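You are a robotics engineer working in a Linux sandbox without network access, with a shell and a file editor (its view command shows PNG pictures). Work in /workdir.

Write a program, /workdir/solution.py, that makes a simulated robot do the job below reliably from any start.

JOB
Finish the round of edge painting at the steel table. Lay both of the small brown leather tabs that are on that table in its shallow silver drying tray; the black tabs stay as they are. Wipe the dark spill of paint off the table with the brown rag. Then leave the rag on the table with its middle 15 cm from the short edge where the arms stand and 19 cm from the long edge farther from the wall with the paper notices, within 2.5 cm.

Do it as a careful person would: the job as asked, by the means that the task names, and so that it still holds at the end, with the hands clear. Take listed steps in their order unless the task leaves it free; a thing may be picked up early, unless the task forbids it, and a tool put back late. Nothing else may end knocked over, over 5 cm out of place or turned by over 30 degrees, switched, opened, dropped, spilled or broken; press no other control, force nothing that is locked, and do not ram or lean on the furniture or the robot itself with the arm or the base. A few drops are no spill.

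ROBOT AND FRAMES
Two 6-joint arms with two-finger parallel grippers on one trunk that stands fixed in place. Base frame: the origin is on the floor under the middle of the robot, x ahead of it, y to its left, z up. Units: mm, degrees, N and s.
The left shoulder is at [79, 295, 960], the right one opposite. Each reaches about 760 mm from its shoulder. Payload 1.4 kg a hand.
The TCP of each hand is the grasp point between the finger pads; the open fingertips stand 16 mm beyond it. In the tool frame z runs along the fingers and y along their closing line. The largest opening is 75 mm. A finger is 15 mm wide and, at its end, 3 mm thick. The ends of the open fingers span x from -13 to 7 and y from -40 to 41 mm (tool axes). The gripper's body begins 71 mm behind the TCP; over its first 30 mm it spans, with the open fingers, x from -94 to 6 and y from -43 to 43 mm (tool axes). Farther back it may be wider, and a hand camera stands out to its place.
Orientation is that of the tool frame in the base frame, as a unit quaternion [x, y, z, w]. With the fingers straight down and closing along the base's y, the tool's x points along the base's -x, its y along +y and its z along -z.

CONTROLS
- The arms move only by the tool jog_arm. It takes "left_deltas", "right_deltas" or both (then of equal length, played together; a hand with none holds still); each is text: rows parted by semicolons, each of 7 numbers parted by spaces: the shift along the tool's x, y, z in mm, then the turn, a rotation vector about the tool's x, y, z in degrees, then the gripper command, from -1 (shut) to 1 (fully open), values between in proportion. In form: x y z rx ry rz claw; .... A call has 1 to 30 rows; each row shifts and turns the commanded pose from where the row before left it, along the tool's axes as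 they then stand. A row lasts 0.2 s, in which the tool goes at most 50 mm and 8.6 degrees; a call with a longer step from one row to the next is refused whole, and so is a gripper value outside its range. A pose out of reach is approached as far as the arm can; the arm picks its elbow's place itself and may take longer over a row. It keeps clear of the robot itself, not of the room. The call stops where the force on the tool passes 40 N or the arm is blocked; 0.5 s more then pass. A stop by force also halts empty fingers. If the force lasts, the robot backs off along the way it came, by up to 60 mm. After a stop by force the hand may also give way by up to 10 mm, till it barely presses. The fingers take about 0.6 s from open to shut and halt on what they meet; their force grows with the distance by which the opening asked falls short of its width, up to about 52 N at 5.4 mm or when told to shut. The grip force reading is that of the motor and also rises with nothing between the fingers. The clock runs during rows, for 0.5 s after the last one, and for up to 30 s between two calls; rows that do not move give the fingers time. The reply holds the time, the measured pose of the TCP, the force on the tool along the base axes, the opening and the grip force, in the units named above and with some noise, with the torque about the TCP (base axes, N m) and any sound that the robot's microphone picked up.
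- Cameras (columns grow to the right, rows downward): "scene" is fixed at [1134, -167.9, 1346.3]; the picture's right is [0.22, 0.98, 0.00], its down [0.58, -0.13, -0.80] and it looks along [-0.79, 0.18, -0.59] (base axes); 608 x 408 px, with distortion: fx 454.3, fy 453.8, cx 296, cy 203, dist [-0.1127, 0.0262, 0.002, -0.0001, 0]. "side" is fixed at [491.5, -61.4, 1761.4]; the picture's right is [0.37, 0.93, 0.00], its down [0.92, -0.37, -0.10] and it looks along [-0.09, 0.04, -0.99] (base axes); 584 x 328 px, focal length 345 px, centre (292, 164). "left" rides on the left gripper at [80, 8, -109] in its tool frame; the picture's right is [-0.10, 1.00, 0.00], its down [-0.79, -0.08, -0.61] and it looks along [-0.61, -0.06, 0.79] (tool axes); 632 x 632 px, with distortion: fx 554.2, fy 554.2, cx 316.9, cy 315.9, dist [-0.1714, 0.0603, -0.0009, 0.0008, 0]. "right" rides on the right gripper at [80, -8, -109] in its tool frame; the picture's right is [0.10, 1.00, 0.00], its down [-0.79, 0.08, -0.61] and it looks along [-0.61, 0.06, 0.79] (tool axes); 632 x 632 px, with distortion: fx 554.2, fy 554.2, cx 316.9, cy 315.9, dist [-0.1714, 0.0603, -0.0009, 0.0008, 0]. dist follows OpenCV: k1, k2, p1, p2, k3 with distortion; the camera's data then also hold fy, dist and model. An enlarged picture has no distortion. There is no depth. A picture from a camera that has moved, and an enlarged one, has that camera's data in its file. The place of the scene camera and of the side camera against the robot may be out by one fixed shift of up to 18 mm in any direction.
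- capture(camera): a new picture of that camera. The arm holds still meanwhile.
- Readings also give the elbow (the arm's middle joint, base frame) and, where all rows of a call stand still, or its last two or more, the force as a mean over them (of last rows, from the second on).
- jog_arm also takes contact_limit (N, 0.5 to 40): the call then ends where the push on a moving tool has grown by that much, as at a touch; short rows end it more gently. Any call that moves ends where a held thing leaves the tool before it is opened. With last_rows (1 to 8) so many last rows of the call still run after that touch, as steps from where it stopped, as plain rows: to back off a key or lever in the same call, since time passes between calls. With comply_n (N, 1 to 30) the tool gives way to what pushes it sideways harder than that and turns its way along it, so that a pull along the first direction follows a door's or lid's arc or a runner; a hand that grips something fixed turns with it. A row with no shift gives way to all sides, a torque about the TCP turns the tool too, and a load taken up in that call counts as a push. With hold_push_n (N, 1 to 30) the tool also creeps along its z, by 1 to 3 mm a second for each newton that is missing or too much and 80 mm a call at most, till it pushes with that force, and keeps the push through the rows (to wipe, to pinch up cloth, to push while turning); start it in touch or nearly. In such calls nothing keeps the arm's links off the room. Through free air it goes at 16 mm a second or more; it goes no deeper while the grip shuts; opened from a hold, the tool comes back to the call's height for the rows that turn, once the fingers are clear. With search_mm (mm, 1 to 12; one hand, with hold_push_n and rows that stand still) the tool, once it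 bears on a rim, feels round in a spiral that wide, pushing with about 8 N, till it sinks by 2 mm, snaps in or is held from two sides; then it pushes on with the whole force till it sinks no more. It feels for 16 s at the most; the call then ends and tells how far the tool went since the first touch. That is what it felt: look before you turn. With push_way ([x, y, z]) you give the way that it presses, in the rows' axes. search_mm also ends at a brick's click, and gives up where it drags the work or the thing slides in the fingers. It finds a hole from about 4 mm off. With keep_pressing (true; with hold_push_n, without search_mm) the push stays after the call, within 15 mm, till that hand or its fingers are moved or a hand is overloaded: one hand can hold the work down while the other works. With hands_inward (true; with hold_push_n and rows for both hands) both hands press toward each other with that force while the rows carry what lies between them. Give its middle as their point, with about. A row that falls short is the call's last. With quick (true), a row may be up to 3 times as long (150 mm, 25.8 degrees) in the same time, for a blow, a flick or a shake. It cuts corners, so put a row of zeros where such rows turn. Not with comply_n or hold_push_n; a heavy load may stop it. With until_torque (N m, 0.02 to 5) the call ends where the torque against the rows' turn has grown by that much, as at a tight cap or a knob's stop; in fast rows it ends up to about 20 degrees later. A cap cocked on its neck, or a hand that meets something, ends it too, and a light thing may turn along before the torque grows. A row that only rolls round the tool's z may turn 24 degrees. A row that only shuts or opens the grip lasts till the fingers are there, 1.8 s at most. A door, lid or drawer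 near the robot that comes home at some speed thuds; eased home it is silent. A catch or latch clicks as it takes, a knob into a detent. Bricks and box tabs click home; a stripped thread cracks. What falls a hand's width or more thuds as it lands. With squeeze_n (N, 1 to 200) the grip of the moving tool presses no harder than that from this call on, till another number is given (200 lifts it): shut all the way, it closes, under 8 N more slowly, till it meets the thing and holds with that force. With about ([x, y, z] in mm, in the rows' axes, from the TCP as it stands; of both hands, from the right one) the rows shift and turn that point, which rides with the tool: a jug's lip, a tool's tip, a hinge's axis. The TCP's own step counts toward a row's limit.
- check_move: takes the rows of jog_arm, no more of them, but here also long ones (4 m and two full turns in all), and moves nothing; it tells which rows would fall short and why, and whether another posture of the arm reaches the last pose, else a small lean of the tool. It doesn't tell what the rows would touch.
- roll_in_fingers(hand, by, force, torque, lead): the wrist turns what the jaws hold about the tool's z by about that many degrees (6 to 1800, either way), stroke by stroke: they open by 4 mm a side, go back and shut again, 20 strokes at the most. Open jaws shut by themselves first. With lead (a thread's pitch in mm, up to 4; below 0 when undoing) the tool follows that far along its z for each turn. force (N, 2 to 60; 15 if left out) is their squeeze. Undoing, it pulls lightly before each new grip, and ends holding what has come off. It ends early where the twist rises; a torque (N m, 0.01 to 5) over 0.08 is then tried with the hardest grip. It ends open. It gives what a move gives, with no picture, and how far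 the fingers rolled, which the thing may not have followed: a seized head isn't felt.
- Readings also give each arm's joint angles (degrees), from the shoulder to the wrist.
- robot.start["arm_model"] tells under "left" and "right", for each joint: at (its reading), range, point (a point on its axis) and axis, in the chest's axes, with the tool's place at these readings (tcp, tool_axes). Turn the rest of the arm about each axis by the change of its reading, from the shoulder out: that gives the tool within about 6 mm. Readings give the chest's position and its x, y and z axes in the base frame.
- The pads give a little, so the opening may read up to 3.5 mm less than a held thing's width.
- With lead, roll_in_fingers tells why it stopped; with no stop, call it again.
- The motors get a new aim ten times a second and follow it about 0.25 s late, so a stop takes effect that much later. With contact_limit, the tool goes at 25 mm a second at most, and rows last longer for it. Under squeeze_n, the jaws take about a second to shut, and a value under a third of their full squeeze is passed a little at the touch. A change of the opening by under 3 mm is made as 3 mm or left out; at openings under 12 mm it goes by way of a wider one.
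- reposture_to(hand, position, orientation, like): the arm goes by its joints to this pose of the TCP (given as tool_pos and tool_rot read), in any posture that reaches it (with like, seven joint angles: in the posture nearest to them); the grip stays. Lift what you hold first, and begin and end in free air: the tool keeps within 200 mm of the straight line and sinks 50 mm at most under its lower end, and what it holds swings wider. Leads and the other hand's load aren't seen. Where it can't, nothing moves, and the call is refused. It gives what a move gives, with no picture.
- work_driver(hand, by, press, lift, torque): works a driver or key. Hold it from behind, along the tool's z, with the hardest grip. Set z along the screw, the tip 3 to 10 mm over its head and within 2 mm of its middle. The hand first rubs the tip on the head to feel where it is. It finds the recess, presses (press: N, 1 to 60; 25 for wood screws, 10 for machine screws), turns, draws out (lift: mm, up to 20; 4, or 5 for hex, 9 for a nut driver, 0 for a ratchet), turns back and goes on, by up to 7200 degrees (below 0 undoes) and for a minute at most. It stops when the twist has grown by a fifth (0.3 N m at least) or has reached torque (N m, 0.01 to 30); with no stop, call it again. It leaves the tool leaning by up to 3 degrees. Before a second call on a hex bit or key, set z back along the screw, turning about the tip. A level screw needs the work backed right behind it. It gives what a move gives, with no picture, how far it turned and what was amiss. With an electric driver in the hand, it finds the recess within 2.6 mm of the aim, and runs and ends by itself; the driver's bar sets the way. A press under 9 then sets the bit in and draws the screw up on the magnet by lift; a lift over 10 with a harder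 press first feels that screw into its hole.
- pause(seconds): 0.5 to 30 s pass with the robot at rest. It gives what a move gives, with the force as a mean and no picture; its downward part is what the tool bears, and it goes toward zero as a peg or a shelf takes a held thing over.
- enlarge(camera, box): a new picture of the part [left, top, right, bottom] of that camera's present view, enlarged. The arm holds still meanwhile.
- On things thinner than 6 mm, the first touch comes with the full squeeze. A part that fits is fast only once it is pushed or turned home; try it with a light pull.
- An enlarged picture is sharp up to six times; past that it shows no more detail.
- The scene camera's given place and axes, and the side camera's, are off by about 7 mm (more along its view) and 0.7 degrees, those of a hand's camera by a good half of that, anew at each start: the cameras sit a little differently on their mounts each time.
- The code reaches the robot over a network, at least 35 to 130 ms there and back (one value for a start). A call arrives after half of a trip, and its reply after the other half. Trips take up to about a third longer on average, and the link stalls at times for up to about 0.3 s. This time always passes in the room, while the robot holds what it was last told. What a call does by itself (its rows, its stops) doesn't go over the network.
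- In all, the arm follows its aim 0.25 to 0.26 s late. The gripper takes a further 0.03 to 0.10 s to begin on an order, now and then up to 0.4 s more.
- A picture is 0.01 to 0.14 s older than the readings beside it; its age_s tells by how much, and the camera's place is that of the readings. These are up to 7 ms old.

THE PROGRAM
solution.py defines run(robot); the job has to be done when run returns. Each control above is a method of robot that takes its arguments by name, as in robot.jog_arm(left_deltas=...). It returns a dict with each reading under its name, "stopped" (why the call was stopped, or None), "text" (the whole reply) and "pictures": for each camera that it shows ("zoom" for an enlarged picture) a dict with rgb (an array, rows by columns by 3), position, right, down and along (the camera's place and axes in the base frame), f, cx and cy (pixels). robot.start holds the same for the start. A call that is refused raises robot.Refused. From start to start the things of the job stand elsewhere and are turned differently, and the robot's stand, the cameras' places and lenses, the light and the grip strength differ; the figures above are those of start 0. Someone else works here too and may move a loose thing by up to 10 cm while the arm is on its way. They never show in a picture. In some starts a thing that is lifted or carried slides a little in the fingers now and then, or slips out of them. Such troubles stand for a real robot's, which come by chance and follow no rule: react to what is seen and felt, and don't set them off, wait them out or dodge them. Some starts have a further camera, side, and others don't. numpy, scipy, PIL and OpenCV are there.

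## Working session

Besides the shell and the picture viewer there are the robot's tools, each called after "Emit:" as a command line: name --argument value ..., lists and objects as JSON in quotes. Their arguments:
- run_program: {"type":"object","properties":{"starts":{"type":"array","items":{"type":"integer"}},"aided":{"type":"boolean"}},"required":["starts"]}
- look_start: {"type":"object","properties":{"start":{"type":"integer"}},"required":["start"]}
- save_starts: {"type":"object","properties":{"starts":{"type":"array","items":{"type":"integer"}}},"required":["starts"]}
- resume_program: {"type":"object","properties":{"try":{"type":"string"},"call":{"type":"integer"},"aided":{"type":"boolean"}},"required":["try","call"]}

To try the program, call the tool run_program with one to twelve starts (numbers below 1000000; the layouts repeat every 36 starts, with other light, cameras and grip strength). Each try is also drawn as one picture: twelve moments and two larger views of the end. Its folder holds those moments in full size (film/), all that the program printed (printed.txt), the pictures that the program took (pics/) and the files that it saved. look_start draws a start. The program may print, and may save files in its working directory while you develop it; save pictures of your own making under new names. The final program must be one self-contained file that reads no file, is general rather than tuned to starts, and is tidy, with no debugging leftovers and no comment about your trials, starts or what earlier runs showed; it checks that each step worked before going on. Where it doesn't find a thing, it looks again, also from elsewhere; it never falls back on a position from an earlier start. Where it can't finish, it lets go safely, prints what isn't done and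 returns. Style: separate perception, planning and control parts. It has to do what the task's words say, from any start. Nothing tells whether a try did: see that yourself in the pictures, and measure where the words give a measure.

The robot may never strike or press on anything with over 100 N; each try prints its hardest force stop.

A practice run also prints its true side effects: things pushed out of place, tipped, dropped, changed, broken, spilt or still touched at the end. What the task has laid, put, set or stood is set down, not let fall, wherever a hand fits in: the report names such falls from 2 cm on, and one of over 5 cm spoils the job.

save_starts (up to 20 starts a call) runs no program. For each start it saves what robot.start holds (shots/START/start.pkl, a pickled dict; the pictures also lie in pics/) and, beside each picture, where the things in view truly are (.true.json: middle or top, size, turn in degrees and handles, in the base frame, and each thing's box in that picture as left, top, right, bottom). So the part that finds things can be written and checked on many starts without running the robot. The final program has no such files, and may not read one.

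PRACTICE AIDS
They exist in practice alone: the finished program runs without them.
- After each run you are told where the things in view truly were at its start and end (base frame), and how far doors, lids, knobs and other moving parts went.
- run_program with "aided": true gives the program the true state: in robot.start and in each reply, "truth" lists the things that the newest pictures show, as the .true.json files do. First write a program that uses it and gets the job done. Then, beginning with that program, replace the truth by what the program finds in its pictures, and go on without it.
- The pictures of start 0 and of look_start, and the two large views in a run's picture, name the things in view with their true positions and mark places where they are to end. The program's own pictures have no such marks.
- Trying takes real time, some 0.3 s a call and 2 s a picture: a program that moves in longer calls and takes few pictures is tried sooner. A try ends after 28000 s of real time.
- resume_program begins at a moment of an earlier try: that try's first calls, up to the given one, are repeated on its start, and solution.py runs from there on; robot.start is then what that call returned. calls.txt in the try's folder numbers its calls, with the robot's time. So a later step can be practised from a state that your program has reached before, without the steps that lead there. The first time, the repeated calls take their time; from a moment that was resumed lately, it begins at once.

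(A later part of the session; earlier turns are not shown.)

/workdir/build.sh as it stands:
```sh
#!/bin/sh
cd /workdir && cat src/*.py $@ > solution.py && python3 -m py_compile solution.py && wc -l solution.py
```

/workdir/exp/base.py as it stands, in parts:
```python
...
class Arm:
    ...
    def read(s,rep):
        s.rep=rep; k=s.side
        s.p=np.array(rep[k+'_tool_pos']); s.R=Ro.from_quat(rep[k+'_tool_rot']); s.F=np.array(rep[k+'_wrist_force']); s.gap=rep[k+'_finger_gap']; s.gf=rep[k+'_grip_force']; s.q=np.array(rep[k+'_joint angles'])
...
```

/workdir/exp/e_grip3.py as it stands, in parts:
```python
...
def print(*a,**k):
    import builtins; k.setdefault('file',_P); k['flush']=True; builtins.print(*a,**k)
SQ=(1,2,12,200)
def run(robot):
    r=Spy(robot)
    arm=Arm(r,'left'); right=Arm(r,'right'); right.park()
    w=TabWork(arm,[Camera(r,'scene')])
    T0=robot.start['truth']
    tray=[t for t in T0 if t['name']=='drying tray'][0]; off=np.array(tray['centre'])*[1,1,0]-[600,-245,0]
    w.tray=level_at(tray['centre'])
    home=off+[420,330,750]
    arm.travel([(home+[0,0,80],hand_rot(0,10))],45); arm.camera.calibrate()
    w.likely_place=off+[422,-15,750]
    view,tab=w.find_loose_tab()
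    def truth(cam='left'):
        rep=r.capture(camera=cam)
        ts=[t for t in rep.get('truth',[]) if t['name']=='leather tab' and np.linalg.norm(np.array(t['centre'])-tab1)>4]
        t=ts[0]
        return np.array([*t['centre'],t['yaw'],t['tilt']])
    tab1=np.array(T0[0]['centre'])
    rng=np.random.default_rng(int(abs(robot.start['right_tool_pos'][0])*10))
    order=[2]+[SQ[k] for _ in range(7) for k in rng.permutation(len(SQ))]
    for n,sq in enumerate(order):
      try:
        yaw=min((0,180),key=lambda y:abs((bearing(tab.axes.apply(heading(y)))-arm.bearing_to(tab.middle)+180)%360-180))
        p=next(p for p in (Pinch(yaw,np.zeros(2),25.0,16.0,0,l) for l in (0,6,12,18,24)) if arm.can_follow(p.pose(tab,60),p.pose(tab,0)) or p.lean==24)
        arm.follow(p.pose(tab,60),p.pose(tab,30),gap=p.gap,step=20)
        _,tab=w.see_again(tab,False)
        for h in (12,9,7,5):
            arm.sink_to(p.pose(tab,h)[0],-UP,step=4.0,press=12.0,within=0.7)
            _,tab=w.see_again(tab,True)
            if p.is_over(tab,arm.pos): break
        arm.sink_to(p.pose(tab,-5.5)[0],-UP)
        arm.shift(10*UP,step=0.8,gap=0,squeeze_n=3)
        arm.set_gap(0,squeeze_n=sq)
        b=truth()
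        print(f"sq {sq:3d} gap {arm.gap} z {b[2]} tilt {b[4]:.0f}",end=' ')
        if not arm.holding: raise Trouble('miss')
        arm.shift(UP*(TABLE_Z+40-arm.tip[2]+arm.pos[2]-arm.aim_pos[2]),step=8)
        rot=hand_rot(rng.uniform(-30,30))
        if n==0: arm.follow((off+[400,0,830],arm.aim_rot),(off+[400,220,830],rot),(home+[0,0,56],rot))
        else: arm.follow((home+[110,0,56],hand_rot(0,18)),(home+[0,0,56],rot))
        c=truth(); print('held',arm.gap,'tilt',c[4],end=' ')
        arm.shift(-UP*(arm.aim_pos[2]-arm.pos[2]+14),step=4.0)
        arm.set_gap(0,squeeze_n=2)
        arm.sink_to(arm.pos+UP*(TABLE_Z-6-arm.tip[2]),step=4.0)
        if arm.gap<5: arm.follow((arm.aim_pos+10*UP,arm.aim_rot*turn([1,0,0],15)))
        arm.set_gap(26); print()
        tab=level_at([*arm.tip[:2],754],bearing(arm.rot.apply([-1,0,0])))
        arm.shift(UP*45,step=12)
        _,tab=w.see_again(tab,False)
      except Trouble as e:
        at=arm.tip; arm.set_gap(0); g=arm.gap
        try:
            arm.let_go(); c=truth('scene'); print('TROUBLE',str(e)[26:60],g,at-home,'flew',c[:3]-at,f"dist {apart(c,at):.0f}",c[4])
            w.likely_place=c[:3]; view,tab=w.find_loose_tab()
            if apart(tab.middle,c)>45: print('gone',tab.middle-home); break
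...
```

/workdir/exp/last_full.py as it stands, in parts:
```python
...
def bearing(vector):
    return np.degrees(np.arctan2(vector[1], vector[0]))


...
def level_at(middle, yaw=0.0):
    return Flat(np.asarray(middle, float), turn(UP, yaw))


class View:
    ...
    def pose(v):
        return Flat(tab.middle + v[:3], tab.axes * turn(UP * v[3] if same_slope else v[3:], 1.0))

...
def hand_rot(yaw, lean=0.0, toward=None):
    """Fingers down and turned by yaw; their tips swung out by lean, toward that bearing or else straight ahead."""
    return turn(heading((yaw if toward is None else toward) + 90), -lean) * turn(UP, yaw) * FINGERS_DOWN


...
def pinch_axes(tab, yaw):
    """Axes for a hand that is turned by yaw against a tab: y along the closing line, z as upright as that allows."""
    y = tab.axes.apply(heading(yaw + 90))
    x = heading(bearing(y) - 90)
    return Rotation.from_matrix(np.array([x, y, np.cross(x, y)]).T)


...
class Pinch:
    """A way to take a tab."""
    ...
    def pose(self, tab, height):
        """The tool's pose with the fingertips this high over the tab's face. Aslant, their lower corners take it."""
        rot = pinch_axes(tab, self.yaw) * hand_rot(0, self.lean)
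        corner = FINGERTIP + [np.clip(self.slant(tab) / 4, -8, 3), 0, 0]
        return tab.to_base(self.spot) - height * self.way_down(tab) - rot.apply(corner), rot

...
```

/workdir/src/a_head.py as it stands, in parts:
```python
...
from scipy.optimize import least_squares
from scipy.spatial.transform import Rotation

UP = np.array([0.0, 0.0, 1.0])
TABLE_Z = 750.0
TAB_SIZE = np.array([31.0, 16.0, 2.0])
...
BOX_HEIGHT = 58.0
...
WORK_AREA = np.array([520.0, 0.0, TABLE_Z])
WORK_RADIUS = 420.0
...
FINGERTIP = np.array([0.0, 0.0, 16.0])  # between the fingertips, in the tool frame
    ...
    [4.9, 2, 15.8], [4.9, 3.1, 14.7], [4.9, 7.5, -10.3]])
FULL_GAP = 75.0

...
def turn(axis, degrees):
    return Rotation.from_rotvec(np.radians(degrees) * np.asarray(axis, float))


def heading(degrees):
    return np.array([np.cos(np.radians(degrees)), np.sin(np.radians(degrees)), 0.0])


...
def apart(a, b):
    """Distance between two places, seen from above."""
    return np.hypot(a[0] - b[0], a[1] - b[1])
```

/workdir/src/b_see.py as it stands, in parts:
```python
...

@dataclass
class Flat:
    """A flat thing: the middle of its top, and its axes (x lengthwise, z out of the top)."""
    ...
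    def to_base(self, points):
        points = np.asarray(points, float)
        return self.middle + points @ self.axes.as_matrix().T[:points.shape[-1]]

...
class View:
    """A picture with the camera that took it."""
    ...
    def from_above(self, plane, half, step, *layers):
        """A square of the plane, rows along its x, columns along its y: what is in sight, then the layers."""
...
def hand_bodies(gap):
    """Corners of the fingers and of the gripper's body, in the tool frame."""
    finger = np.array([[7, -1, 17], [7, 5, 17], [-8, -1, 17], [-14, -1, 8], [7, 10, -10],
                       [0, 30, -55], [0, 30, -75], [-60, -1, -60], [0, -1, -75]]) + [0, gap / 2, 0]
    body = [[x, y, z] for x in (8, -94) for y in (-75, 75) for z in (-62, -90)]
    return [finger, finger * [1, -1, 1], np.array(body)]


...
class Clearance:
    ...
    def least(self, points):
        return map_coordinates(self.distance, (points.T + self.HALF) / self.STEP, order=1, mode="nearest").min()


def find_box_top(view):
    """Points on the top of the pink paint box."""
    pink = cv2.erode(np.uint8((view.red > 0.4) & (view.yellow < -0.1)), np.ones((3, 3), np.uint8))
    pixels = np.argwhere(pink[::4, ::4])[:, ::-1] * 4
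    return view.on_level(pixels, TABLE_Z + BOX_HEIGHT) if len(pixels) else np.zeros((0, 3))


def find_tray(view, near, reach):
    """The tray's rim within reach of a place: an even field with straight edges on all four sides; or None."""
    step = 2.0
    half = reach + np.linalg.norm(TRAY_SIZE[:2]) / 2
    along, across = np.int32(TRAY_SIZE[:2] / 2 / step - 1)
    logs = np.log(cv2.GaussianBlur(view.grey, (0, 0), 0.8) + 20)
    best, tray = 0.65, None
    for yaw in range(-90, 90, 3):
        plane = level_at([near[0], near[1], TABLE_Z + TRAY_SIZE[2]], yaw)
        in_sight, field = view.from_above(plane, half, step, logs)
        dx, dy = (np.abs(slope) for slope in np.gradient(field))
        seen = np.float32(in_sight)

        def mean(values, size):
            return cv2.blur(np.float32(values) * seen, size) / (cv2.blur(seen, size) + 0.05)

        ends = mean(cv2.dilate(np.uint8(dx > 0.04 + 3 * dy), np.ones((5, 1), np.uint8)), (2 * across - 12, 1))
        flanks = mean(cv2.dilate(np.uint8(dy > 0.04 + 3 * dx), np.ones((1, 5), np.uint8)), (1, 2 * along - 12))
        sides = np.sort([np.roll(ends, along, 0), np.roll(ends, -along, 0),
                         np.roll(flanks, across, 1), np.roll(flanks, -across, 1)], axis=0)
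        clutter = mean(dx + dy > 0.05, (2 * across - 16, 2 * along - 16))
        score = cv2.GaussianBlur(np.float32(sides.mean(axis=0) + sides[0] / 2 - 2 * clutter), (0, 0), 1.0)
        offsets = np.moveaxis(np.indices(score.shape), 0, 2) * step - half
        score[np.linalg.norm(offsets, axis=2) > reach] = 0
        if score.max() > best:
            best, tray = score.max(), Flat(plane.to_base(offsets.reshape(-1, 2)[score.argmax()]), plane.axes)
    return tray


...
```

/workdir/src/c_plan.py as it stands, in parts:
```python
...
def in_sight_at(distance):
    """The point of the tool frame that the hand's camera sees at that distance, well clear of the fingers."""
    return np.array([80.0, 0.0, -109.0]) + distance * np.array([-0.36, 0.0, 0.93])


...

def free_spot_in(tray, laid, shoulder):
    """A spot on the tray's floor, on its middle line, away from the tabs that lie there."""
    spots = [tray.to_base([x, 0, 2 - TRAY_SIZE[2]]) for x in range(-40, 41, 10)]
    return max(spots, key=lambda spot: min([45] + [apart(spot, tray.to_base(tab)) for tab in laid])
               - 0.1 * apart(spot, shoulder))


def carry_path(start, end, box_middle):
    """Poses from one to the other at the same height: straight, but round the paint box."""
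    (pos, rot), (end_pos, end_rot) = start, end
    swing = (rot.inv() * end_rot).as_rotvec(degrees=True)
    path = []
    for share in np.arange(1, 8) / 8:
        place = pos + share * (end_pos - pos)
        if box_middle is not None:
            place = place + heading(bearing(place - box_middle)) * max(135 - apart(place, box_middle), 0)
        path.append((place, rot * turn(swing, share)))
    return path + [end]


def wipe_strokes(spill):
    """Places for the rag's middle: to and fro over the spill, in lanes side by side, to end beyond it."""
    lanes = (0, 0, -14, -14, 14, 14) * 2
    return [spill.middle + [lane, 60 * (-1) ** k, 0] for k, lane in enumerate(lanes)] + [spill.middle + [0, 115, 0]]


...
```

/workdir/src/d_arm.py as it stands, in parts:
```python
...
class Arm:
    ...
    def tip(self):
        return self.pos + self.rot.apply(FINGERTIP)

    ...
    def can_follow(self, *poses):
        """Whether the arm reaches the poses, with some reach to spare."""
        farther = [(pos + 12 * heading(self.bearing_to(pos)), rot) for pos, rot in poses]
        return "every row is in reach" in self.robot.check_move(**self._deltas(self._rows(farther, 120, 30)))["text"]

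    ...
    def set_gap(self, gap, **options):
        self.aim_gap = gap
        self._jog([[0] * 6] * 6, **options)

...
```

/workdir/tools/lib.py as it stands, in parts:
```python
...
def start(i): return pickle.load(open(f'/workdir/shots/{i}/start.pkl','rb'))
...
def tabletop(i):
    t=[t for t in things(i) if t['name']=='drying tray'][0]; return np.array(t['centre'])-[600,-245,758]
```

Emit:
run_program --starts '[1]' --aided true

```text
start 1: the program ran to its end; ended at 1604 s after 1329 calls; force stops 0; side effects: none; picture: runs/025_start1/film.png
truly, at the start (base frame, mm): leather tab middle [373.0, -80.0, 751.0], turned -57.0 degrees; drying tray middle [600.0, -245.0, 758.0], turned 0.0 degrees; leather tab middle [422.0, -15.0, 751.0], turned -90.0 degrees; wiping rag middle [436.0, 143.0, 760.0], its own corners [[357.0, 187.0, 759.0], [362.0, 91.0, 762.0], [510.0, 70.0, 757.0], [502.0, 163.0, 760.0]], 39% lying open; steel table top [930.0, 80.0, 750.0], turned -90.0 degrees; pink paint box flap middle [364.0, -152.0, 807.0], turned to -0.0 degrees (shut 0.0, open 115.0); edge paint box middle [360.0, -194.0, 788.0], turned -95.0 degrees; leather tab middle [340.0, -68.0, 751.0], turned -58.0 degrees; pink box roller middle [358.0, -224.0, 794.0], turned to 0.0 degrees (shut 0.0, open 360.0); leather tab middle [324.0, 7.0, 751.0], turned -88.0 degrees; leather tab middle [347.0, 14.0, 751.0], turned -66.0 degrees; leather tab middle [370.0, 3.0, 751.0], turned -68.0 degrees; round bamboo stand middle [374.0, -199.0, 759.0], turned -90.0 degrees; leather tab middle [419.0, -96.0, 754.0], turned -45.0 degrees; leather tab middle [423.0, -82.0, 753.0], turned -13.0 degrees; leather tab middle [432.0, -76.0, 759.0], turned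 2.0 degrees
truly, at the end (base frame, mm): leather tab middle [373.0, -80.0, 751.0], turned -57.0 degrees; drying tray middle [600.0, -245.0, 758.0], turned 0.0 degrees; leather tab middle [422.0, 329.0, 751.0], turned 8.0 degrees; wiping rag middle [436.0, 143.0, 760.0], its own corners [[357.0, 187.0, 759.0], [362.0, 91.0, 762.0], [510.0, 70.0, 757.0], [502.0, 163.0, 760.0]], 39% lying open; steel table top [930.0, 80.0, 750.0], turned -90.0 degrees; pink box roller middle [358.0, -224.0, 794.0], turned to 0.0 degrees (shut 0.0, open 360.0); leather tab middle [499.0, 76.0, 751.0], turned -45.0 degrees; edge paint box middle [360.0, -194.0, 788.0], turned -95.0 degrees; leather tab middle [439.0, 27.0, 751.0], turned -40.0 degrees; leather tab middle [519.0, 42.0, 758.0], turned 1.0 degrees; leather tab middle [526.0, 46.0, 753.0], turned 3.0 degrees; leather tab middle [482.0, 30.0, 754.0], turned 33.0 degrees; leather tab middle [470.0, 25.0, 752.0], turned 75.0 degrees; leather tab middle [516.0, 32.0, 756.0], turned -33.0 degrees; leather tab middle [447.0, 14.0, 753.0], turned -79.0 degrees; round bamboo stand middle [374.0, -199.0, 759.0], turned -90.0 degrees
truly, parts that move: pink paint box flap turns from 0 (shut) to 115 (open) degrees: -0 at the start, -0 to -0 on the way, -0 at the end; pink box roller turns from 0 (shut) to 360 (open) degrees: 0 at the start, 0 to 0 on the way, 0 at the end
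```

```bash
cd /workdir; cat runs/025_start1/res.txt
```

```text
sq   2 gap 15.4 z 753.0 tilt 8 held 15.4 tilt 7.0 
sq   1 gap 15.4 z 751.0 tilt 2 held 15.4 tilt 4.0 
sq   2 gap 15.4 z 752.0 tilt 1 held 15.4 tilt 3.0 
sq 200 gap 14.4 z 751.0 tilt 1 held 14.4 tilt 1.0 
sq  12 gap 15.0 z 751.0 tilt 0 held 15.0 tilt 1.0 
sq  12 gap 15.0 z 752.0 tilt 5 held 15.0 tilt 5.0 
sq   2 gap 15.4 z 752.0 tilt 179 held 15.4 tilt 179.0 
sq   1 gap 15.4 z 752.0 tilt 179 TROUBLE n row 9 (left hand): the held thin 0.0 [ 0.2  2.3 36.4] flew [ -9.2 -13.3 -35.4] dist 16 0.0
sq 200 gap 14.4 z 752.0 tilt 1 held 14.4 tilt 2.0 
sq 200 gap 14.4 z 751.0 tilt 0 held 14.4 tilt 1.0 
sq   1 gap 15.0 z 752.0 tilt 7 held 15.0 tilt 8.0 
sq   2 gap 15.4 z 752.0 tilt 2 held 15.4 tilt 3.0 
sq  12 gap 15.0 z 751.0 tilt 3 held 15.0 tilt 3.0 
sq   1 gap 15.4 z 751.0 tilt 1 held 15.4 tilt 1.0 
sq  12 gap 14.7 z 752.0 tilt 1 held 14.7 tilt 1.0 
sq 200 gap 14.4 z 751.0 tilt 0 held 14.4 tilt 1.0 
sq   2 gap 15.4 z 751.0 tilt 0 held 15.4 tilt 1.0 
sq   2 gap 15.4 z 751.0 tilt 1 TROUBLE n row 6 (left hand): the held thin 0.0 [64.8  4.2 34.6] flew [ 50.2  -1.2 -33.6] dist 50 0.0
sq  12 gap 14.7 z 753.0 tilt 6 held 14.7 tilt 8.0 
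sq 200 gap 14.4 z 752.0 tilt 5 held 14.4 tilt 5.0 
sq   1 gap 15.4 z 751.0 tilt 0 held 15.4 tilt 1.0 
sq 200 gap 14.4 z 752.0 tilt 2 held 14.4 tilt 2.0 
sq  12 gap 14.7 z 754.0 tilt 12 held 14.7 tilt 14.0 
sq   1 gap 15.4 z 756.0 tilt 6 held 15.4 tilt 6.0 
sq   2 gap 15.0 z 752.0 tilt 174 held 15.0 tilt 173.0 
sq  12 gap 14.7 z 752.0 tilt 175 held 15.0 tilt 179.0 
sq 200 gap 14.1 z 755.0 tilt 162 held 14.1 tilt 163.0 
sq   1 gap 15.4 z 752.0 tilt 178 held 15.4 tilt 177.0 TROUBLE n row 3 (left hand): the held thin 0.0 [ 3.3  5.2 13.6] flew [  0.7  -0.2 -12.6] dist 1 180.0
sq   2 gap 15.4 z 751.0 tilt 179 held 15.4 tilt 178.0 
```

```bash
cd /workdir && python3 - <<'E'
s=open('exp/e_grip3.py').read()
s=s.replace("SQ=(1,2,12,200)","SQ=((0,0),(0,-18),(0,18),(0,27),(0,36),(90,0),(90,18),(90,30))")
s=s.replace("order=[2]+[SQ[k] for _ in range(7)","order=[(0,6)]+[SQ[k] for _ in range(3)")
s=s.replace("for n,sq in enumerate(order):","for n,(kind,lean) in enumerate(order):\n      sq=1.5")
s=s.replace("yaw=min((0,180),","yaw=min((kind,kind+180),")
s=s.replace("p=next(p for p in (Pinch(yaw,np.zeros(2),25.0,16.0,0,l) for l in (0,6,12,18,24)) if arm.can_follow(p.pose(tab,60),p.pose(tab,0)) or p.lean==24)",
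"W=31.0 if kind else 16.0; p=Pinch(yaw,np.zeros(2),W+7,W,0,lean)\n        if not arm.can_follow(p.pose(tab,60),p.pose(tab,0)): print('unreach',kind,lean); continue")
s=s.replace("squeeze_n=3)","squeeze_n=4)")
s=s.replace('print(f"sq {sq:3d} gap','print(f"kind {kind:2d} lean {lean:3d} err {pinch_axes(tab,p.yaw).inv().apply(arm.pos-p.pose(tab,0)[0])} gap')
s=s.replace("arm.set_gap(0,squeeze_n=2)\n","\n")
s=s.replace("arm.set_gap(26); print()","print('down',arm.gap); arm.set_gap(max(26,arm.gap+9))")
s=s.replace("rot=hand_rot(rng.uniform(-30,30))","rot=hand_rot(rng.uniform(-30,30)+(-70 if kind else 0)*0,max(lean,0)*rng.integers(2))")
s=s.replace("tab=level_at([*arm.tip[:2],754],bearing(arm.rot.apply([-1,0,0])))","tab=level_at([*arm.tip[:2],754],bearing(arm.rot.apply([-1,0,0]))-yaw)")
s=s.replace("home=off+[420,330,750]","home=off+[410,320,750]")
open('exp/e_grip4.py','w').write(s)
E
./build.sh exp/dev.py exp/e_grip4.py
```

```text
1219 solution.py
```

Emit:
run_program --starts '[0,18]' --aided true

```text
start 0: the program ran to its end; ended at 1257 s after 1049 calls; force stops 1, the hardest at 40 N; side effects: none; picture: runs/026_start0/film.png
truly, at the start (base frame, mm): leather tab middle [392.0, -85.0, 751.0], turned -90.0 degrees; drying tray middle [600.0, -245.0, 758.0], turned 0.0 degrees; leather tab middle [410.0, -10.0, 751.0], turned 156.0 degrees; wiping rag middle [436.0, 143.0, 760.0], its own corners [[357.0, 187.0, 759.0], [362.0, 91.0, 762.0], [510.0, 70.0, 757.0], [502.0, 163.0, 760.0]], 39% lying open; pink paint box flap middle [364.0, -152.0, 807.0], turned to -0.0 degrees (shut 0.0, open 115.0); edge paint box middle [360.0, -194.0, 788.0], turned -95.0 degrees; pink box roller middle [358.0, -224.0, 794.0], turned to 0.0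 degrees (shut 0.0, open 360.0); leather tab middle [340.0, -68.0, 751.0], turned -58.0 degrees; leather tab middle [324.0, 7.0, 751.0], turned -88.0 degrees; leather tab middle [347.0, 14.0, 751.0], turned -66.0 degrees; round bamboo stand middle [374.0, -199.0, 759.0], turned -90.0 degrees; leather tab middle [370.0, 3.0, 751.0], turned -68.0 degrees; leather tab middle [419.0, -96.0, 754.0], turned -45.0 degrees; leather tab middle [425.0, -118.0, 755.0], turned -63.0 degrees; leather tab middle [423.0, -82.0, 753.0], turned -13.0 degrees; leather tab middle [432.0, -76.0, 759.0], turned 2.0 degrees
truly, at the end (base frame, mm): leather tab middle [392.0, -85.0, 751.0], turned -90.0 degrees; drying tray middle [600.0, -245.0, 758.0], turned 0.0 degrees; leather tab middle [414.0, 319.0, 751.0], turned -24.0 degrees; wiping rag middle [436.0, 143.0, 760.0], its own corners [[357.0, 187.0, 759.0], [362.0, 91.0, 762.0], [510.0, 70.0, 757.0], [502.0, 163.0, 760.0]], 39% lying open; steel table top [930.0, 80.0, 750.0], turned -90.0 degrees; leather tab middle [499.0, 76.0, 751.0], turned -45.0 degrees; pink box roller middle [358.0, -224.0, 794.0], turned to 0.0 degrees (shut 0.0, open 360.0); edge paint box middle [360.0, -194.0, 788.0], turned -95.0 degrees; leather tab middle [439.0, 27.0, 751.0], turned -40.0 degrees; leather tab middle [482.0, 30.0, 754.0], turned 33.0 degrees; leather tab middle [519.0, 42.0, 758.0], turned 1.0 degrees; leather tab middle [526.0, 46.0, 753.0], turned 3.0 degrees; leather tab middle [470.0, 25.0, 752.0], turned 75.0 degrees; leather tab middle [347.0, 14.0, 751.0], turned -66.0 degrees; leather tab middle [447.0, 14.0, 753.0], turned -79.0 degrees; leather tab middle [516.0, 32.0, 756.0], turned -33.0 degrees
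truly, parts that move: pink paint box flap turns from 0 (shut) to 115 (open) degrees: -0 at the start, -0 to -0 on the way, -0 at the end; pink box roller turns from 0 (shut) to 360 (open) degrees: 0 at the start, 0 to 0 on the way, 0 at the end

start 18: the program ran to its end; ended at 1140 s after 972 calls; force stops 1, the hardest at 40 N; side effects: none; picture: runs/026_start18/film.png
truly, at the start (base frame, mm): leather tab middle [323.0, -75.0, 751.0], turned -168.0 degrees; drying tray middle [550.0, -245.0, 758.0], turned 0.0 degrees; leather tab middle [372.0, -15.0, 751.0], turned -90.0 degrees; wiping rag middle [386.0, 143.0, 760.0], its own corners [[307.0, 187.0, 759.0], [312.0, 91.0, 762.0], [460.0, 70.0, 757.0], [452.0, 163.0, 760.0]], 39% lying open; steel table top [880.0, 80.0, 750.0], turned -90.0 degrees; pink paint box flap middle [314.0, -152.0, 807.0], turned to -0.0 degrees (shut 0.0, open 115.0); edge paint box middle [310.0, -194.0, 788.0], turned -95.0 degrees; pink box roller middle [308.0, -224.0, 794.0], turned to 0.0 degrees (shut 0.0, open 360.0); leather tab middle [410.0, -144.0, 761.0], turned 11.0 degrees; leather tab middle [375.0, -118.0, 755.0], turned -63.0 degrees; leather tab middle [393.0, -99.0, 759.0], turned -43.0 degrees; leather tab middle [394.0, -136.0, 755.0], turned -35.0 degrees; leather tab middle [416.0, -123.0, 759.0], turned -11.0 degrees; leather tab middle [389.0, -123.0, 752.0], turned 10.0 degrees; leather tab middle [423.0, -146.0, 759.0], turned -12.0 degrees; leather tab middle [418.0, -135.0, 757.0], turned -88.0 degrees
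truly, at the end (base frame, mm): leather tab middle [323.0, -75.0, 751.0], turned -168.0 degrees; drying tray middle [550.0, -245.0, 758.0], turned 0.0 degrees; leather tab middle [367.0, 323.0, 751.0], turned -72.0 degrees; wiping rag middle [386.0, 143.0, 760.0], its own corners [[307.0, 187.0, 759.0], [312.0, 91.0, 762.0], [460.0, 70.0, 757.0], [452.0, 163.0, 760.0]], 39% lying open; steel table top [880.0, 80.0, 750.0], turned -90.0 degrees; pink box roller middle [308.0, -224.0, 794.0], turned to 0.0 degrees (shut 0.0, open 360.0); leather tab middle [449.0, 76.0, 751.0], turned -45.0 degrees; edge paint box middle [310.0, -194.0, 788.0], turned -95.0 degrees; leather tab middle [389.0, 27.0, 751.0], turned -40.0 degrees; round bamboo stand middle [324.0, -199.0, 759.0], turned -90.0 degrees; pink paint box flap middle [314.0, -152.0, 807.0], turned to -0.0 degrees (shut 0.0, open 115.0); leather tab middle [432.0, 30.0, 754.0], turned 33.0 degrees; leather tab middle [469.0, 42.0, 758.0], turned 1.0 degrees; leather tab middle [476.0, 46.0, 753.0], turned 3.0 degrees; leather tab middle [420.0, 25.0, 752.0], turned 75.0 degrees; leather tab middle [297.0, 14.0, 751.0], turned -66.0 degrees
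truly, parts that move: pink paint box flap turns from 0 (shut) to 115 (open) degrees: -0 at the start, -0 to -0 on the way, -0 at the end; pink box roller turns from 0 (shut) to 360 (open) degrees: 0 at the start, 0 to 0 on the way, 0 at the end
```

```bash
cd /workdir; sort runs/026_start0/res.txt; echo; sort runs/026_start18/res.txt
```

```text
TROUBLE n row 1 (left hand): the force on  15.1 [ 9.3 -5.   7.8] flew [16.7 -1.  -6.8] dist 17 0.0
TROUBLE where it was 0.0 [-1.3 -8.4 36.2] flew [ -2.7  11.4 -35.2] dist 12 180.0
kind  0 lean   0 err [ 0.3  1.4 -2.1] gap 15.1 z 752.0 tilt 177 held 15.1 tilt 175.0 down 15.1
kind  0 lean   0 err [ 0.4  1.9 -2.8] gap 14.2 z 754.0 tilt 26 held 14.2 tilt 28.0 down 14.2
kind  0 lean   0 err [-0.  -1.6 -2.4] gap 15.1 z 754.0 tilt 174 held 15.1 tilt 175.0 down 15.1
kind  0 lean   6 err [ 0.4  0.9 -2.7] gap 15.1 z 751.0 tilt 1 held 15.1 tilt 5.0 down 15.4
kind  0 lean  18 err [ 0.7 -2.1 -2. ] gap 15.1 z 751.0 tilt 180 held 15.1 tilt 179.0 down 15.1
kind  0 lean  18 err [ 0.8  0.3 -1.9] gap 15.1 z 752.0 tilt 1 held 15.1 tilt 17.0 down 15.4
kind  0 lean  18 err [ 2.8 -3.1 -2.7] gap 1.2 z 758.0 tilt 90 held 1.2 tilt 91.0 down 1.2
kind  0 lean  27 err [ 0.1 -2.8 -1.3] gap 15.1 z 752.0 tilt 4 held 15.1 tilt 5.0 down 15.1
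kind  0 lean  27 err [ 0.5  1.3 -1.2] gap 15.1 z 751.0 tilt 179 held 15.1 tilt 151.0 down 15.4
kind  0 lean  27 err [-0.2 -2.  -0.9] gap 15.1 z 752.0 tilt 1 held 15.1 tilt 3.0 down 15.1
kind  0 lean  36 err [ 4.3 -2.5 -1.1] gap 14.8 z 754.0 tilt 162 held 14.8 tilt 163.0 down 14.8
kind  0 lean  36 err [-1.4 -2.9 -0.1] gap 15.1 z 751.0 tilt 1 held 15.1 tilt 2.0 down 15.1
kind  0 lean -18 err [-0.1  0.7 -2. ] gap 15.1 z 754.0 tilt 165 held 15.1 tilt 160.0 down 15.1
kind  0 lean -18 err [-1.1  1.1 -1.6] gap 15.4 z 751.0 tilt 179 held 15.4 tilt 162.0 down 15.4
kind  0 lean -18 err [-1.6  0.6 -1.5] gap 15.1 z 752.0 tilt 1 held 15.1 tilt 17.0 down 15.4
kind 90 lean   0 err [-0.1  1.1 -2.1] gap 31.0 z 751.0 tilt 0 held 31.0 tilt 3.0 down 31.0
kind 90 lean   0 err [-0.6  2.1 -2.3] gap 31.0 z 754.0 tilt 1 held 31.0 tilt 2.0 down 31.0
kind 90 lean   0 err [-0.9 -0.3 -2.9] gap 31.0 z 751.0 tilt 180 held 31.0 tilt 179.0 down 31.0
kind 90 lean  18 err [ 0.2 -3.3 -2.2] gap 31.0 z 751.0 tilt 180 held 31.0 tilt 162.0 down 31.0
kind 90 lean  18 err [ 0.4 -1.1 -2.1] gap 31.0 z 752.0 tilt 180 held 31.0 tilt 160.0 down 31.0
kind 90 lean  18 err [-0.1 -3.9 -2.2] gap 29.3 z 757.0 tilt 22 held 29.3 tilt 21.0 down 29.3
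kind 90 lean  30 err [ 0.1  0.4 -1.2] gap 35.7 z 751.0 tilt 0 held 0.0 tilt 0.0 down 0.0
kind 90 lean  30 err [ 1.2 -3.9 -1.1] gap 31.0 z 752.0 tilt 179 held 31.0 tilt 150.0 down 31.0
kind 90 lean  30 err [-0.1 -2.2 -0.9] gap 31.0 z 753.0 tilt 177 held 31.0 tilt 175.0 down 31.0

TROUBLE n row 1 (left hand): the force on  15.2 [14.8 -4.3  2.5] flew [21.2  1.3 -1.5] dist 21 0.0
TROUBLE where it was 0.0 [ 3.4  0.5 40.4] flew [ -1.4  -1.5 -39.4] dist 2 0.0
TROUBLE where it was 0.0 [ 5.4  0.7 35.7] flew [ -1.4  -1.7 -34.7] dist 2 180.0
TROUBLE where it was 0.0 [ 5.6  2.8 36.6] flew [ -1.6  -3.8 -35.6] dist 4 180.0
kind  0 lean   0 err [ 0.6  1.1 -3.5] gap 15.2 z 752.0 tilt 179 held 15.2 tilt 179.0 down 15.2
kind  0 lean   0 err [ 1.   0.  -3.1] gap 15.2 z 751.0 tilt 1 held 15.2 tilt 1.0 down 15.2
kind  0 lean   0 err [-0.7 -2.7 -3.4] gap 15.2 z 751.0 tilt 179 held 15.2 tilt 178.0 down 15.2
kind  0 lean   6 err [ 0.7  0.1 -3. ] gap 15.2 z 751.0 tilt 2 held 15.2 tilt 2.0 down 15.2
kind  0 lean  18 err [-0.1 -3.8 -2.4] gap 15.2 z 751.0 tilt 180 held 15.2 tilt 179.0 down 15.2
kind  0 lean  18 err [-0.1 -7.1 -2.2] gap 1.2 z 758.0 tilt 89 held 1.2 tilt 89.0 down 1.2
kind  0 lean  18 err [-0.3 -2.7 -2.6] gap 15.2 z 751.0 tilt 0 held 15.2 tilt 1.0 down 15.2
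kind  0 lean  27 err [ 0.7 -3.3 -2.1] gap 15.4 z 751.0 tilt 180 held 15.4 tilt 152.0 TROUBLE n row 3 (left hand): the held thin 0.0 [7.  4.5 2.1] flew [-3.   9.5 -1.1] dist 10 180.0
kind  0 lean  27 err [-0.2 -3.3 -2.3] gap 15.2 z 751.0 tilt 1 held 15.2 tilt 1.0 down 15.2
kind  0 lean -18 err [ 0.1  1.7 -2.5] gap 15.2 z 753.0 tilt 169 held 15.2 tilt 159.0 down 15.2
kind  0 lean -18 err [ 0.6  1.3 -2.1] gap 15.2 z 751.0 tilt 1 held 15.2 tilt 18.0 down 15.2
kind  0 lean -18 err [-0.6  1.6 -2. ] gap 15.2 z 751.0 tilt 0 held 15.2 tilt 16.0 down 15.2
kind 90 lean   0 err [ 0.2 -1.  -3. ] gap 30.8 z 754.0 tilt 7 held 30.8 tilt 7.0 down 30.8
kind 90 lean   0 err [ 1.4  1.2 -2.8] gap 30.8 z 751.0 tilt 0 held 30.8 tilt 1.0 down 30.8
kind 90 lean   0 err [-0.3  0.2 -3.3] gap 30.8 z 752.0 tilt 179 held 30.8 tilt 179.0 down 30.8
kind 90 lean  18 err [ 0.1  1.4 -1.8] gap 30.8 z 751.0 tilt 0 held 30.8 tilt 18.0 down 31.0
kind 90 lean  18 err [ 0.3 -3.  -2.5] gap 30.8 z 752.0 tilt 178 held 30.8 tilt 162.0 down 31.0
kind 90 lean  18 err [ 0.6 -3.5 -2.7] gap 28.4 z 758.0 tilt 152 TROUBLE n row 4 (left hand): the held thin 0.0 [-3.9  2.4 15. ] flew [ -9.1  -3.4 -14. ] dist 10 180.0
kind 90 lean  30 err [ 0.6 -1.7 -1.9] gap 30.8 z 751.0 tilt 0 held 30.8 tilt 30.0 down 31.0
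kind 90 lean  30 err [ 2.4 -3.  -1.4] gap 30.8 z 751.0 tilt 179 held 30.8 tilt 150.0 down 31.0
kind 90 lean  30 err [-0.5 -3.6 -1.5] gap 30.8 z 755.0 tilt 4 held 30.8 tilt 5.0 down 30.8
```

```bash
cd /workdir; grep "set_gap" runs/026_start18/trace.txt | head -14 | cut -c1-150; cat runs/026_start18/res.txt | cut -c1-110 | head -12; grep -B6 -A1 "force on" runs/026_start18/trace.txt | cut -c1-170 | head -12
```

```text
[ 36   35.3] set_gap None left tip [370.4 -18.  753.1] lag [ 1.8 -1.9  3.1] gap 15.2 lean 6
[ 53   58.2] set_gap None left tip [361.4 326.  749.5] lag [ 1.2  4.  13.6] gap 26.0 lean 6
[ 78   89.7] set_gap None left tip [358.7 319.7 751. ] lag [ 1.3 -0.3  4.6] gap 30.8 lean 31
[ 95  112.3] set_gap None left tip [360.9 317.5 748.7] lag [-4.6 -4.1 16.5] gap 40.0 lean 1
[120  144.5] set_gap None left tip [356.2 318.8 749.3] lag [5.1 0.5 3.5] gap 30.8 lean 1
[137  165.6] set_gap None left tip [362.8 316.3 749.5] lag [ 2.5 -4.4 15.8] gap 39.8 lean 1
[144  174.0] set_gap None left tip [362.9 320.9 788.5] lag [ 1.6 -1.9  3.5] gap 0.0 lean 35
[177  212.3] set_gap None left tip [367.2 323.3 751.3] lag [ 8.9 -0.8  5.2] gap 15.2 lean 18
[193  233.6] set_gap None left tip [368.6 320.5 750.7] lag [ 3.   2.8 13.9] gap 26.2 lean 18
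[220  264.9] set_gap None left tip [370.5 324.  751.1] lag [ 8.6 -1.7  5.3] gap 28.4 lean 18
[223  268.5] set_gap None left tip [356.  323.  765.1] lag [-0.1  0.6  0.1] gap 0.0 lean 17
[264  315.1] set_gap None left tip [348.1 315.7 751.3] lag [ 4.3 -1.9  1.3] gap 15.4 lean 28
[277  332.0] set_gap None left tip [367.1 324.4 752. ] lag [ 0.1 -0.1 -0.1] gap 0.0 lean 2
[310  362.8] set_gap None left tip [363.3 334.7 749.6] lag [2.2 1.4 2.6] gap 15.2 lean 0
kind  0 lean   6 err [ 0.7  0.1 -3. ] gap 15.2 z 751.0 tilt 2 held 15.2 tilt 2.0 down 15.2
kind 90 lean  30 err [ 0.6 -1.7 -1.9] gap 30.8 z 751.0 tilt 0 held 30.8 tilt 30.0 down 31.0
kind 90 lean   0 err [ 1.4  1.2 -2.8] gap 30.8 z 751.0 tilt 0 held 30.8 tilt 1.0 down 30.8
TROUBLE where it was 0.0 [ 3.4  0.5 40.4] flew [ -1.4  -1.5 -39.4] dist 2 0.0
kind  0 lean  18 err [-0.1 -3.8 -2.4] gap 15.2 z 751.0 tilt 180 held 15.2 tilt 179.0 down 15.2
kind 90 lean  18 err [ 0.6 -3.5 -2.7] gap 28.4 z 758.0 tilt 152 TROUBLE n row 4 (left hand): the held thin 0.0
kind  0 lean  27 err [ 0.7 -3.3 -2.1] gap 15.4 z 751.0 tilt 180 held 15.4 tilt 152.0 TROUBLE n row 3 (left han
kind  0 lean   0 err [ 0.6  1.1 -3.5] gap 15.2 z 752.0 tilt 179 held 15.2 tilt 179.0 down 15.2
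kind  0 lean -18 err [ 0.1  1.7 -2.5] gap 15.2 z 753.0 tilt 169 held 15.2 tilt 159.0 down 15.2
kind 90 lean  18 err [ 0.3 -3.  -2.5] gap 30.8 z 752.0 tilt 178 held 30.8 tilt 162.0 down 31.0
TROUBLE where it was 0.0 [ 5.4  0.7 35.7] flew [ -1.4  -1.7 -34.7] dist 2 180.0
TROUBLE where it was 0.0 [ 5.6  2.8 36.6] flew [ -1.6  -3.8 -35.6] dist 4 180.0
[735  860.2] fit_tab -> Flat([367.6 320.1 753.5] yaw 177 tilt [ 1.6 -0. ])
[739  862.9] fit_tab -> Flat([368.2 318.1 752. ] yaw 177 tilt [1.5 2.6])
[744  869.3] sink_to False left tip [370.7 319.2 766.1] lag [6.2 0.6 0.8] gap 22.2 lean 36
[746  869.3] fit_tab -> Flat([368.4 318.5 751.6] yaw 177 tilt [1.5 2.6])
[746  869.3] is_over True [-0.2 -0.5 12.7] Pinch(yaw 180 spot [0. 0.] gap 23.0 m 0.0 lean 36)
[754  877.3] sink_to True left tip [371.5 319.  751.7] lag [ 7.6 -0.1 10.2] gap 22.0 lean 37
[755  878.5]    STOP stopped in row 1 (left hand): the force on the tool passed its limit a [251.8, -420.6, 968.6] []
[756  880.2] set_gap None left tip [374.9 316.1 752.5] lag [0.1 0.3 0. ] gap 15.2 lean 38
```

```bash
cd /workdir && cp -r src exp/src_ctx3 && python3 - <<'E'
import re
def sub(f,a,b):
    s=open(f).read(); assert s.count(a)==1,(f,a,s.count(a)); open(f,'w').write(s.replace(a,b))
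def cut(f,a,b,new):
    s=open(f).read(); i=s.index(a); j=s.index(b,i); open(f,'w').write(s[:i]+new+s[j:])
sub('src/a_head.py',"from scipy.spatial.transform","from scipy.spatial import ConvexHull\nfrom scipy.spatial.transform")
sub('src/a_head.py',"FULL_GAP = 75.0","HAND_CAMERA = np.array([80.0, 0.0, -109.0])\nFULL_GAP = 75.0")
cut('src/b_see.py',"def find_box_top","def find_tray",'''class Box:
    """The paint box, as seen from above."""

    def __init__(self, points):
        hull = ConvexHull(points[:, :2])
        self.sides, self.area = hull.equations, hull.volume
        self.middle = np.r_[points[:, :2].mean(axis=0), TABLE_Z]

    def distance(self, points):
        return (points[..., :2] @ self.sides[:, :2].T + self.sides[:, 2]).max(axis=-1)


def find_box(view):
    """The largest pink patch of about the paint box's size; or None."""
    step = 2.0
    plane = level_at(WORK_AREA + BOX_HEIGHT * UP)
    in_sight, red, yellow = view.from_above(plane, WORK_RADIUS, step, view.red, view.yellow)
    pink = cv2.morphologyEx(np.uint8(in_sight & (red > 0.4) & (yellow < -0.1)), cv2.MORPH_OPEN, np.ones((2, 2), np.uint8))
    count, labels = cv2.connectedComponents(cv2.dilate(pink, np.ones((9, 9), np.uint8)))
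    patches = [np.argwhere((labels == k) & (pink > 0)) * step - WORK_RADIUS for k in range(1, count)]
    boxes = [Box(plane.to_base(patch)) for patch in patches if len(patch) > 500]
    return max((box for box in boxes if 9000 < box.area < 40000), key=lambda box: box.area, default=None)


''')
cut('src/c_plan.py',"@dataclass\nclass Pinch","def free_spot_in",'''def box_room(box, pose, gap, sight=False):
    """How far the paint box is from the hand at a pose, and, with sight, from its camera's view of the fingertips."""
    pos, rot = pose
    bodies = hand_bodies(gap) + [HAND_CAMERA + [[x, y, z] for x in (-20, 20) for y in (-30, 30) for z in (-20, 20)]]
    if sight:
        bodies.append(np.array([HAND_CAMERA, FINGERTIP + [10, -8, 0], FINGERTIP + [10, 8, 0]]))
    shares = np.linspace(0, 1, 9)[:, None, None, None]
    points = pos + rot.apply(np.vstack([(shares * body + (1 - shares) * body[:, None]).reshape(-1, 3) for body in bodies]))
    low = points[points[:, 2] < TABLE_Z + BOX_HEIGHT + 8]
    return box.distance(low).min() if box is not None and len(low) else np.inf


@dataclass
class Pinch:
    """A way to take a tab at its middle."""
    yaw: float          # of the hand against the tab
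    spot: np.ndarray    # of the middle between the fingertips, in the tab's axes
    gap: float
    width: float        # of the tab between the fingers
    merit: float
    lean: float = 0.0

    def way_down(self, tab):
        return pinch_axes(tab, self.yaw).apply(-UP)

    def slant(self, tab):
        """The angle between the ends of the fingers and the tab's face."""
        x, _, z = pinch_axes(tab, self.yaw).inv().apply(tab.normal)
        return self.lean + np.degrees(np.arctan2(x, z))

    def pose(self, tab, height):
        """The tool's pose with the fingertips this high over the tab's face. Aslant, their lower corners take it."""
        rot = pinch_axes(tab, self.yaw) * hand_rot(0, self.lean)
        corner = FINGERTIP + [np.clip(self.slant(tab) / 4, -8, 3), 0, 0]
        return tab.to_base(self.spot) - height * self.way_down(tab) - rot.apply(corner), rot

    def is_over(self, tab, pos):
        along, across, _ = pinch_axes(tab, self.yaw).inv().apply(pos - self.pose(tab, 0)[0])
        return abs(along) < 1.8 and abs(across) < 1.1


def finger_room(clearance, start, out, along):
    """The best distance of one open finger from the tab's side, and the margin that it has there."""
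    best = (-np.inf, 0.0)
    for distance in np.arange(2.0, 4.1, 0.5):
        swept = np.array([start + out * d + along * s
                          for d in np.arange(1.0, distance + 3.6, 0.5) for s in np.linspace(-5.5, 5.5, 12)])
        best = max(best, (min(distance, 3.0, clearance.least(swept)) - 0.05 * abs(distance - 3.0), distance))
    return best


def plan_pinch(tab, yaw, clearance):
    """The upright pinch with the most room for the fingers, with the hand turned by yaw against the tab."""
    by_sides = yaw % 180 == 0
    width = TAB_SIZE[1] if by_sides else TAB_SIZE[0]
    along, out = heading(yaw)[:2], heading(yaw + 90)[:2]
    (room_a, a), (room_b, b) = (finger_room(clearance, way * width / 2, way, along) for way in (out, -out))
    return Pinch(yaw, out * (a - b) / 2, width + a + b, width, min(room_a, room_b) - (0 if by_sides else 1.5))


def plan_pinches(tab, clearance, box, arm_bearing, failed):
    """Ways to take the tab that keep off the paint box, the best first; those like the failed ones come later."""
    pinches = []
    for yaw in (0, 90, 180, 270):
        closing = tab.axes.apply(heading(yaw + 90))
        twist = abs((bearing(closing) - 90 - arm_bearing + 180) % 360 - 180)
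        roll = np.degrees(np.arcsin(abs(closing[2])))
        if twist > 116 or roll > 35:
            continue
        upright = plan_pinch(tab, yaw, clearance)
        for lean in range(-18, 31, 6):
            pinch = replace(upright, lean=lean)
            pos, rot = pinch.pose(tab, -3)
            room = box_room(box, (pos, rot), pinch.gap, sight=True)
            likeness = sum(max(1 - (rot.inv() * other).magnitude(), 0) for other in failed)
            pinch.merit -= 0.001 * (3 * twist + 4 * roll ** 2 + lean ** 2 + 2 * min(abs(pinch.slant(tab)), 30) ** 2)
            pinch.merit -= 0.3 * max(8 - room, 0) + 2.5 * likeness
            if room > 0:
                pinches.append(pinch)
    return sorted(pinches, key=lambda pinch: -pinch.merit)


''')
cut('src/c_plan.py',"def carry_path","def wipe_strokes",'''def carry_path(start, end, box, haste):
    """Poses from one to the other at the same height: straight, but round the paint box. With haste, turning early."""
    (pos, rot), (end_pos, end_rot) = start, end
    swing = (rot.inv() * end_rot).as_rotvec(degrees=True)
    tip, end_tip = pos + rot.apply(FINGERTIP), end_pos + end_rot.apply(FINGERTIP)
    count = int(apart(tip, end_tip) / 30) + 1
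    path = []
    for share in np.arange(1, count) / count:
        place = (1 - share) * tip * [1, 1, 0] + share * end_tip * [1, 1, 0] + end_tip * UP
        while box is not None and box.distance(place) < 55:
            place += 2 * heading(bearing(place - box.middle))
        turned = rot * turn(swing, min(haste * share, 1))
        path.append((place - turned.apply(FINGERTIP), turned))
    return path + [end]


''')
sub('src/c_plan.py',"return np.array([80.0, 0.0, -109.0]) + distance","return HAND_CAMERA + distance")
E
python3 - <<'E'
import os; os.chdir('/workdir')
exec(open('tools/lib.py').read())
import time
for i in range(0,40,1):
    s=start(i); v=View(s['pictures']['scene']); t=time.time(); b=find_box(v)
    print(i,None if b is None else (np.round(b.middle-tabletop(i)).tolist()[:2],round(b.area)),end='; ')
print(time.time()-t)
E
```

```text
0 ([385.0, -197.0], 19498); 1 ([359.0, -189.0], 18186); 2 ([388.0, -169.0], 19006); 3 ([370.0, -198.0], 17496); 4 ([364.0, -174.0], 16348); 5 ([384.0, -165.0], 18876); 6 ([380.0, -206.0], 17574); 7 ([391.0, -174.0], 18070); 8 ([367.0, -168.0], 19962); 9 ([374.0, -182.0], 18546); 10 ([398.0, -180.0], 19242); 11 ([376.0, -202.0], 16498); 12 ([366.0, -169.0], 19360); 13 ([385.0, -197.0], 16798); 14 ([368.0, -171.0], 16456); 15 ([382.0, -192.0], 19148); 16 ([406.0, -184.0], 18708); 17 ([387.0, -182.0], 20950); 18 ([369.0, -175.0], 19688); 19 ([344.0, -181.0], 17088); 20 ([375.0, -217.0], 17068); 21 ([379.0, -198.0], 19634); 22 ([372.0, -181.0], 18646); 23 ([357.0, -171.0], 18484); 24 ([401.0, -177.0], 20106); 25 ([385.0, -194.0], 18946); 26 ([405.0, -178.0], 17506); 27 ([396.0, -184.0], 19312); 28 ([392.0, -199.0], 19992); 29 ([362.0, -196.0], 20862); 30 ([371.0, -197.0], 17354); 31 ([363.0, -199.0], 16222); 32 ([399.0, -194.0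], 18756); 33 ([389.0, -177.0], 15664); 34 ([356.0, -200.0], 17086); 35 ([374.0, -191.0], 19174); 36 ([370.0, -201.0], 18118); 37 ([380.0, -166.0], 17674); 38 ([387.0, -171.0], 18048); 39 ([381.0, -189.0], 17462); 0.019171476364135742
```

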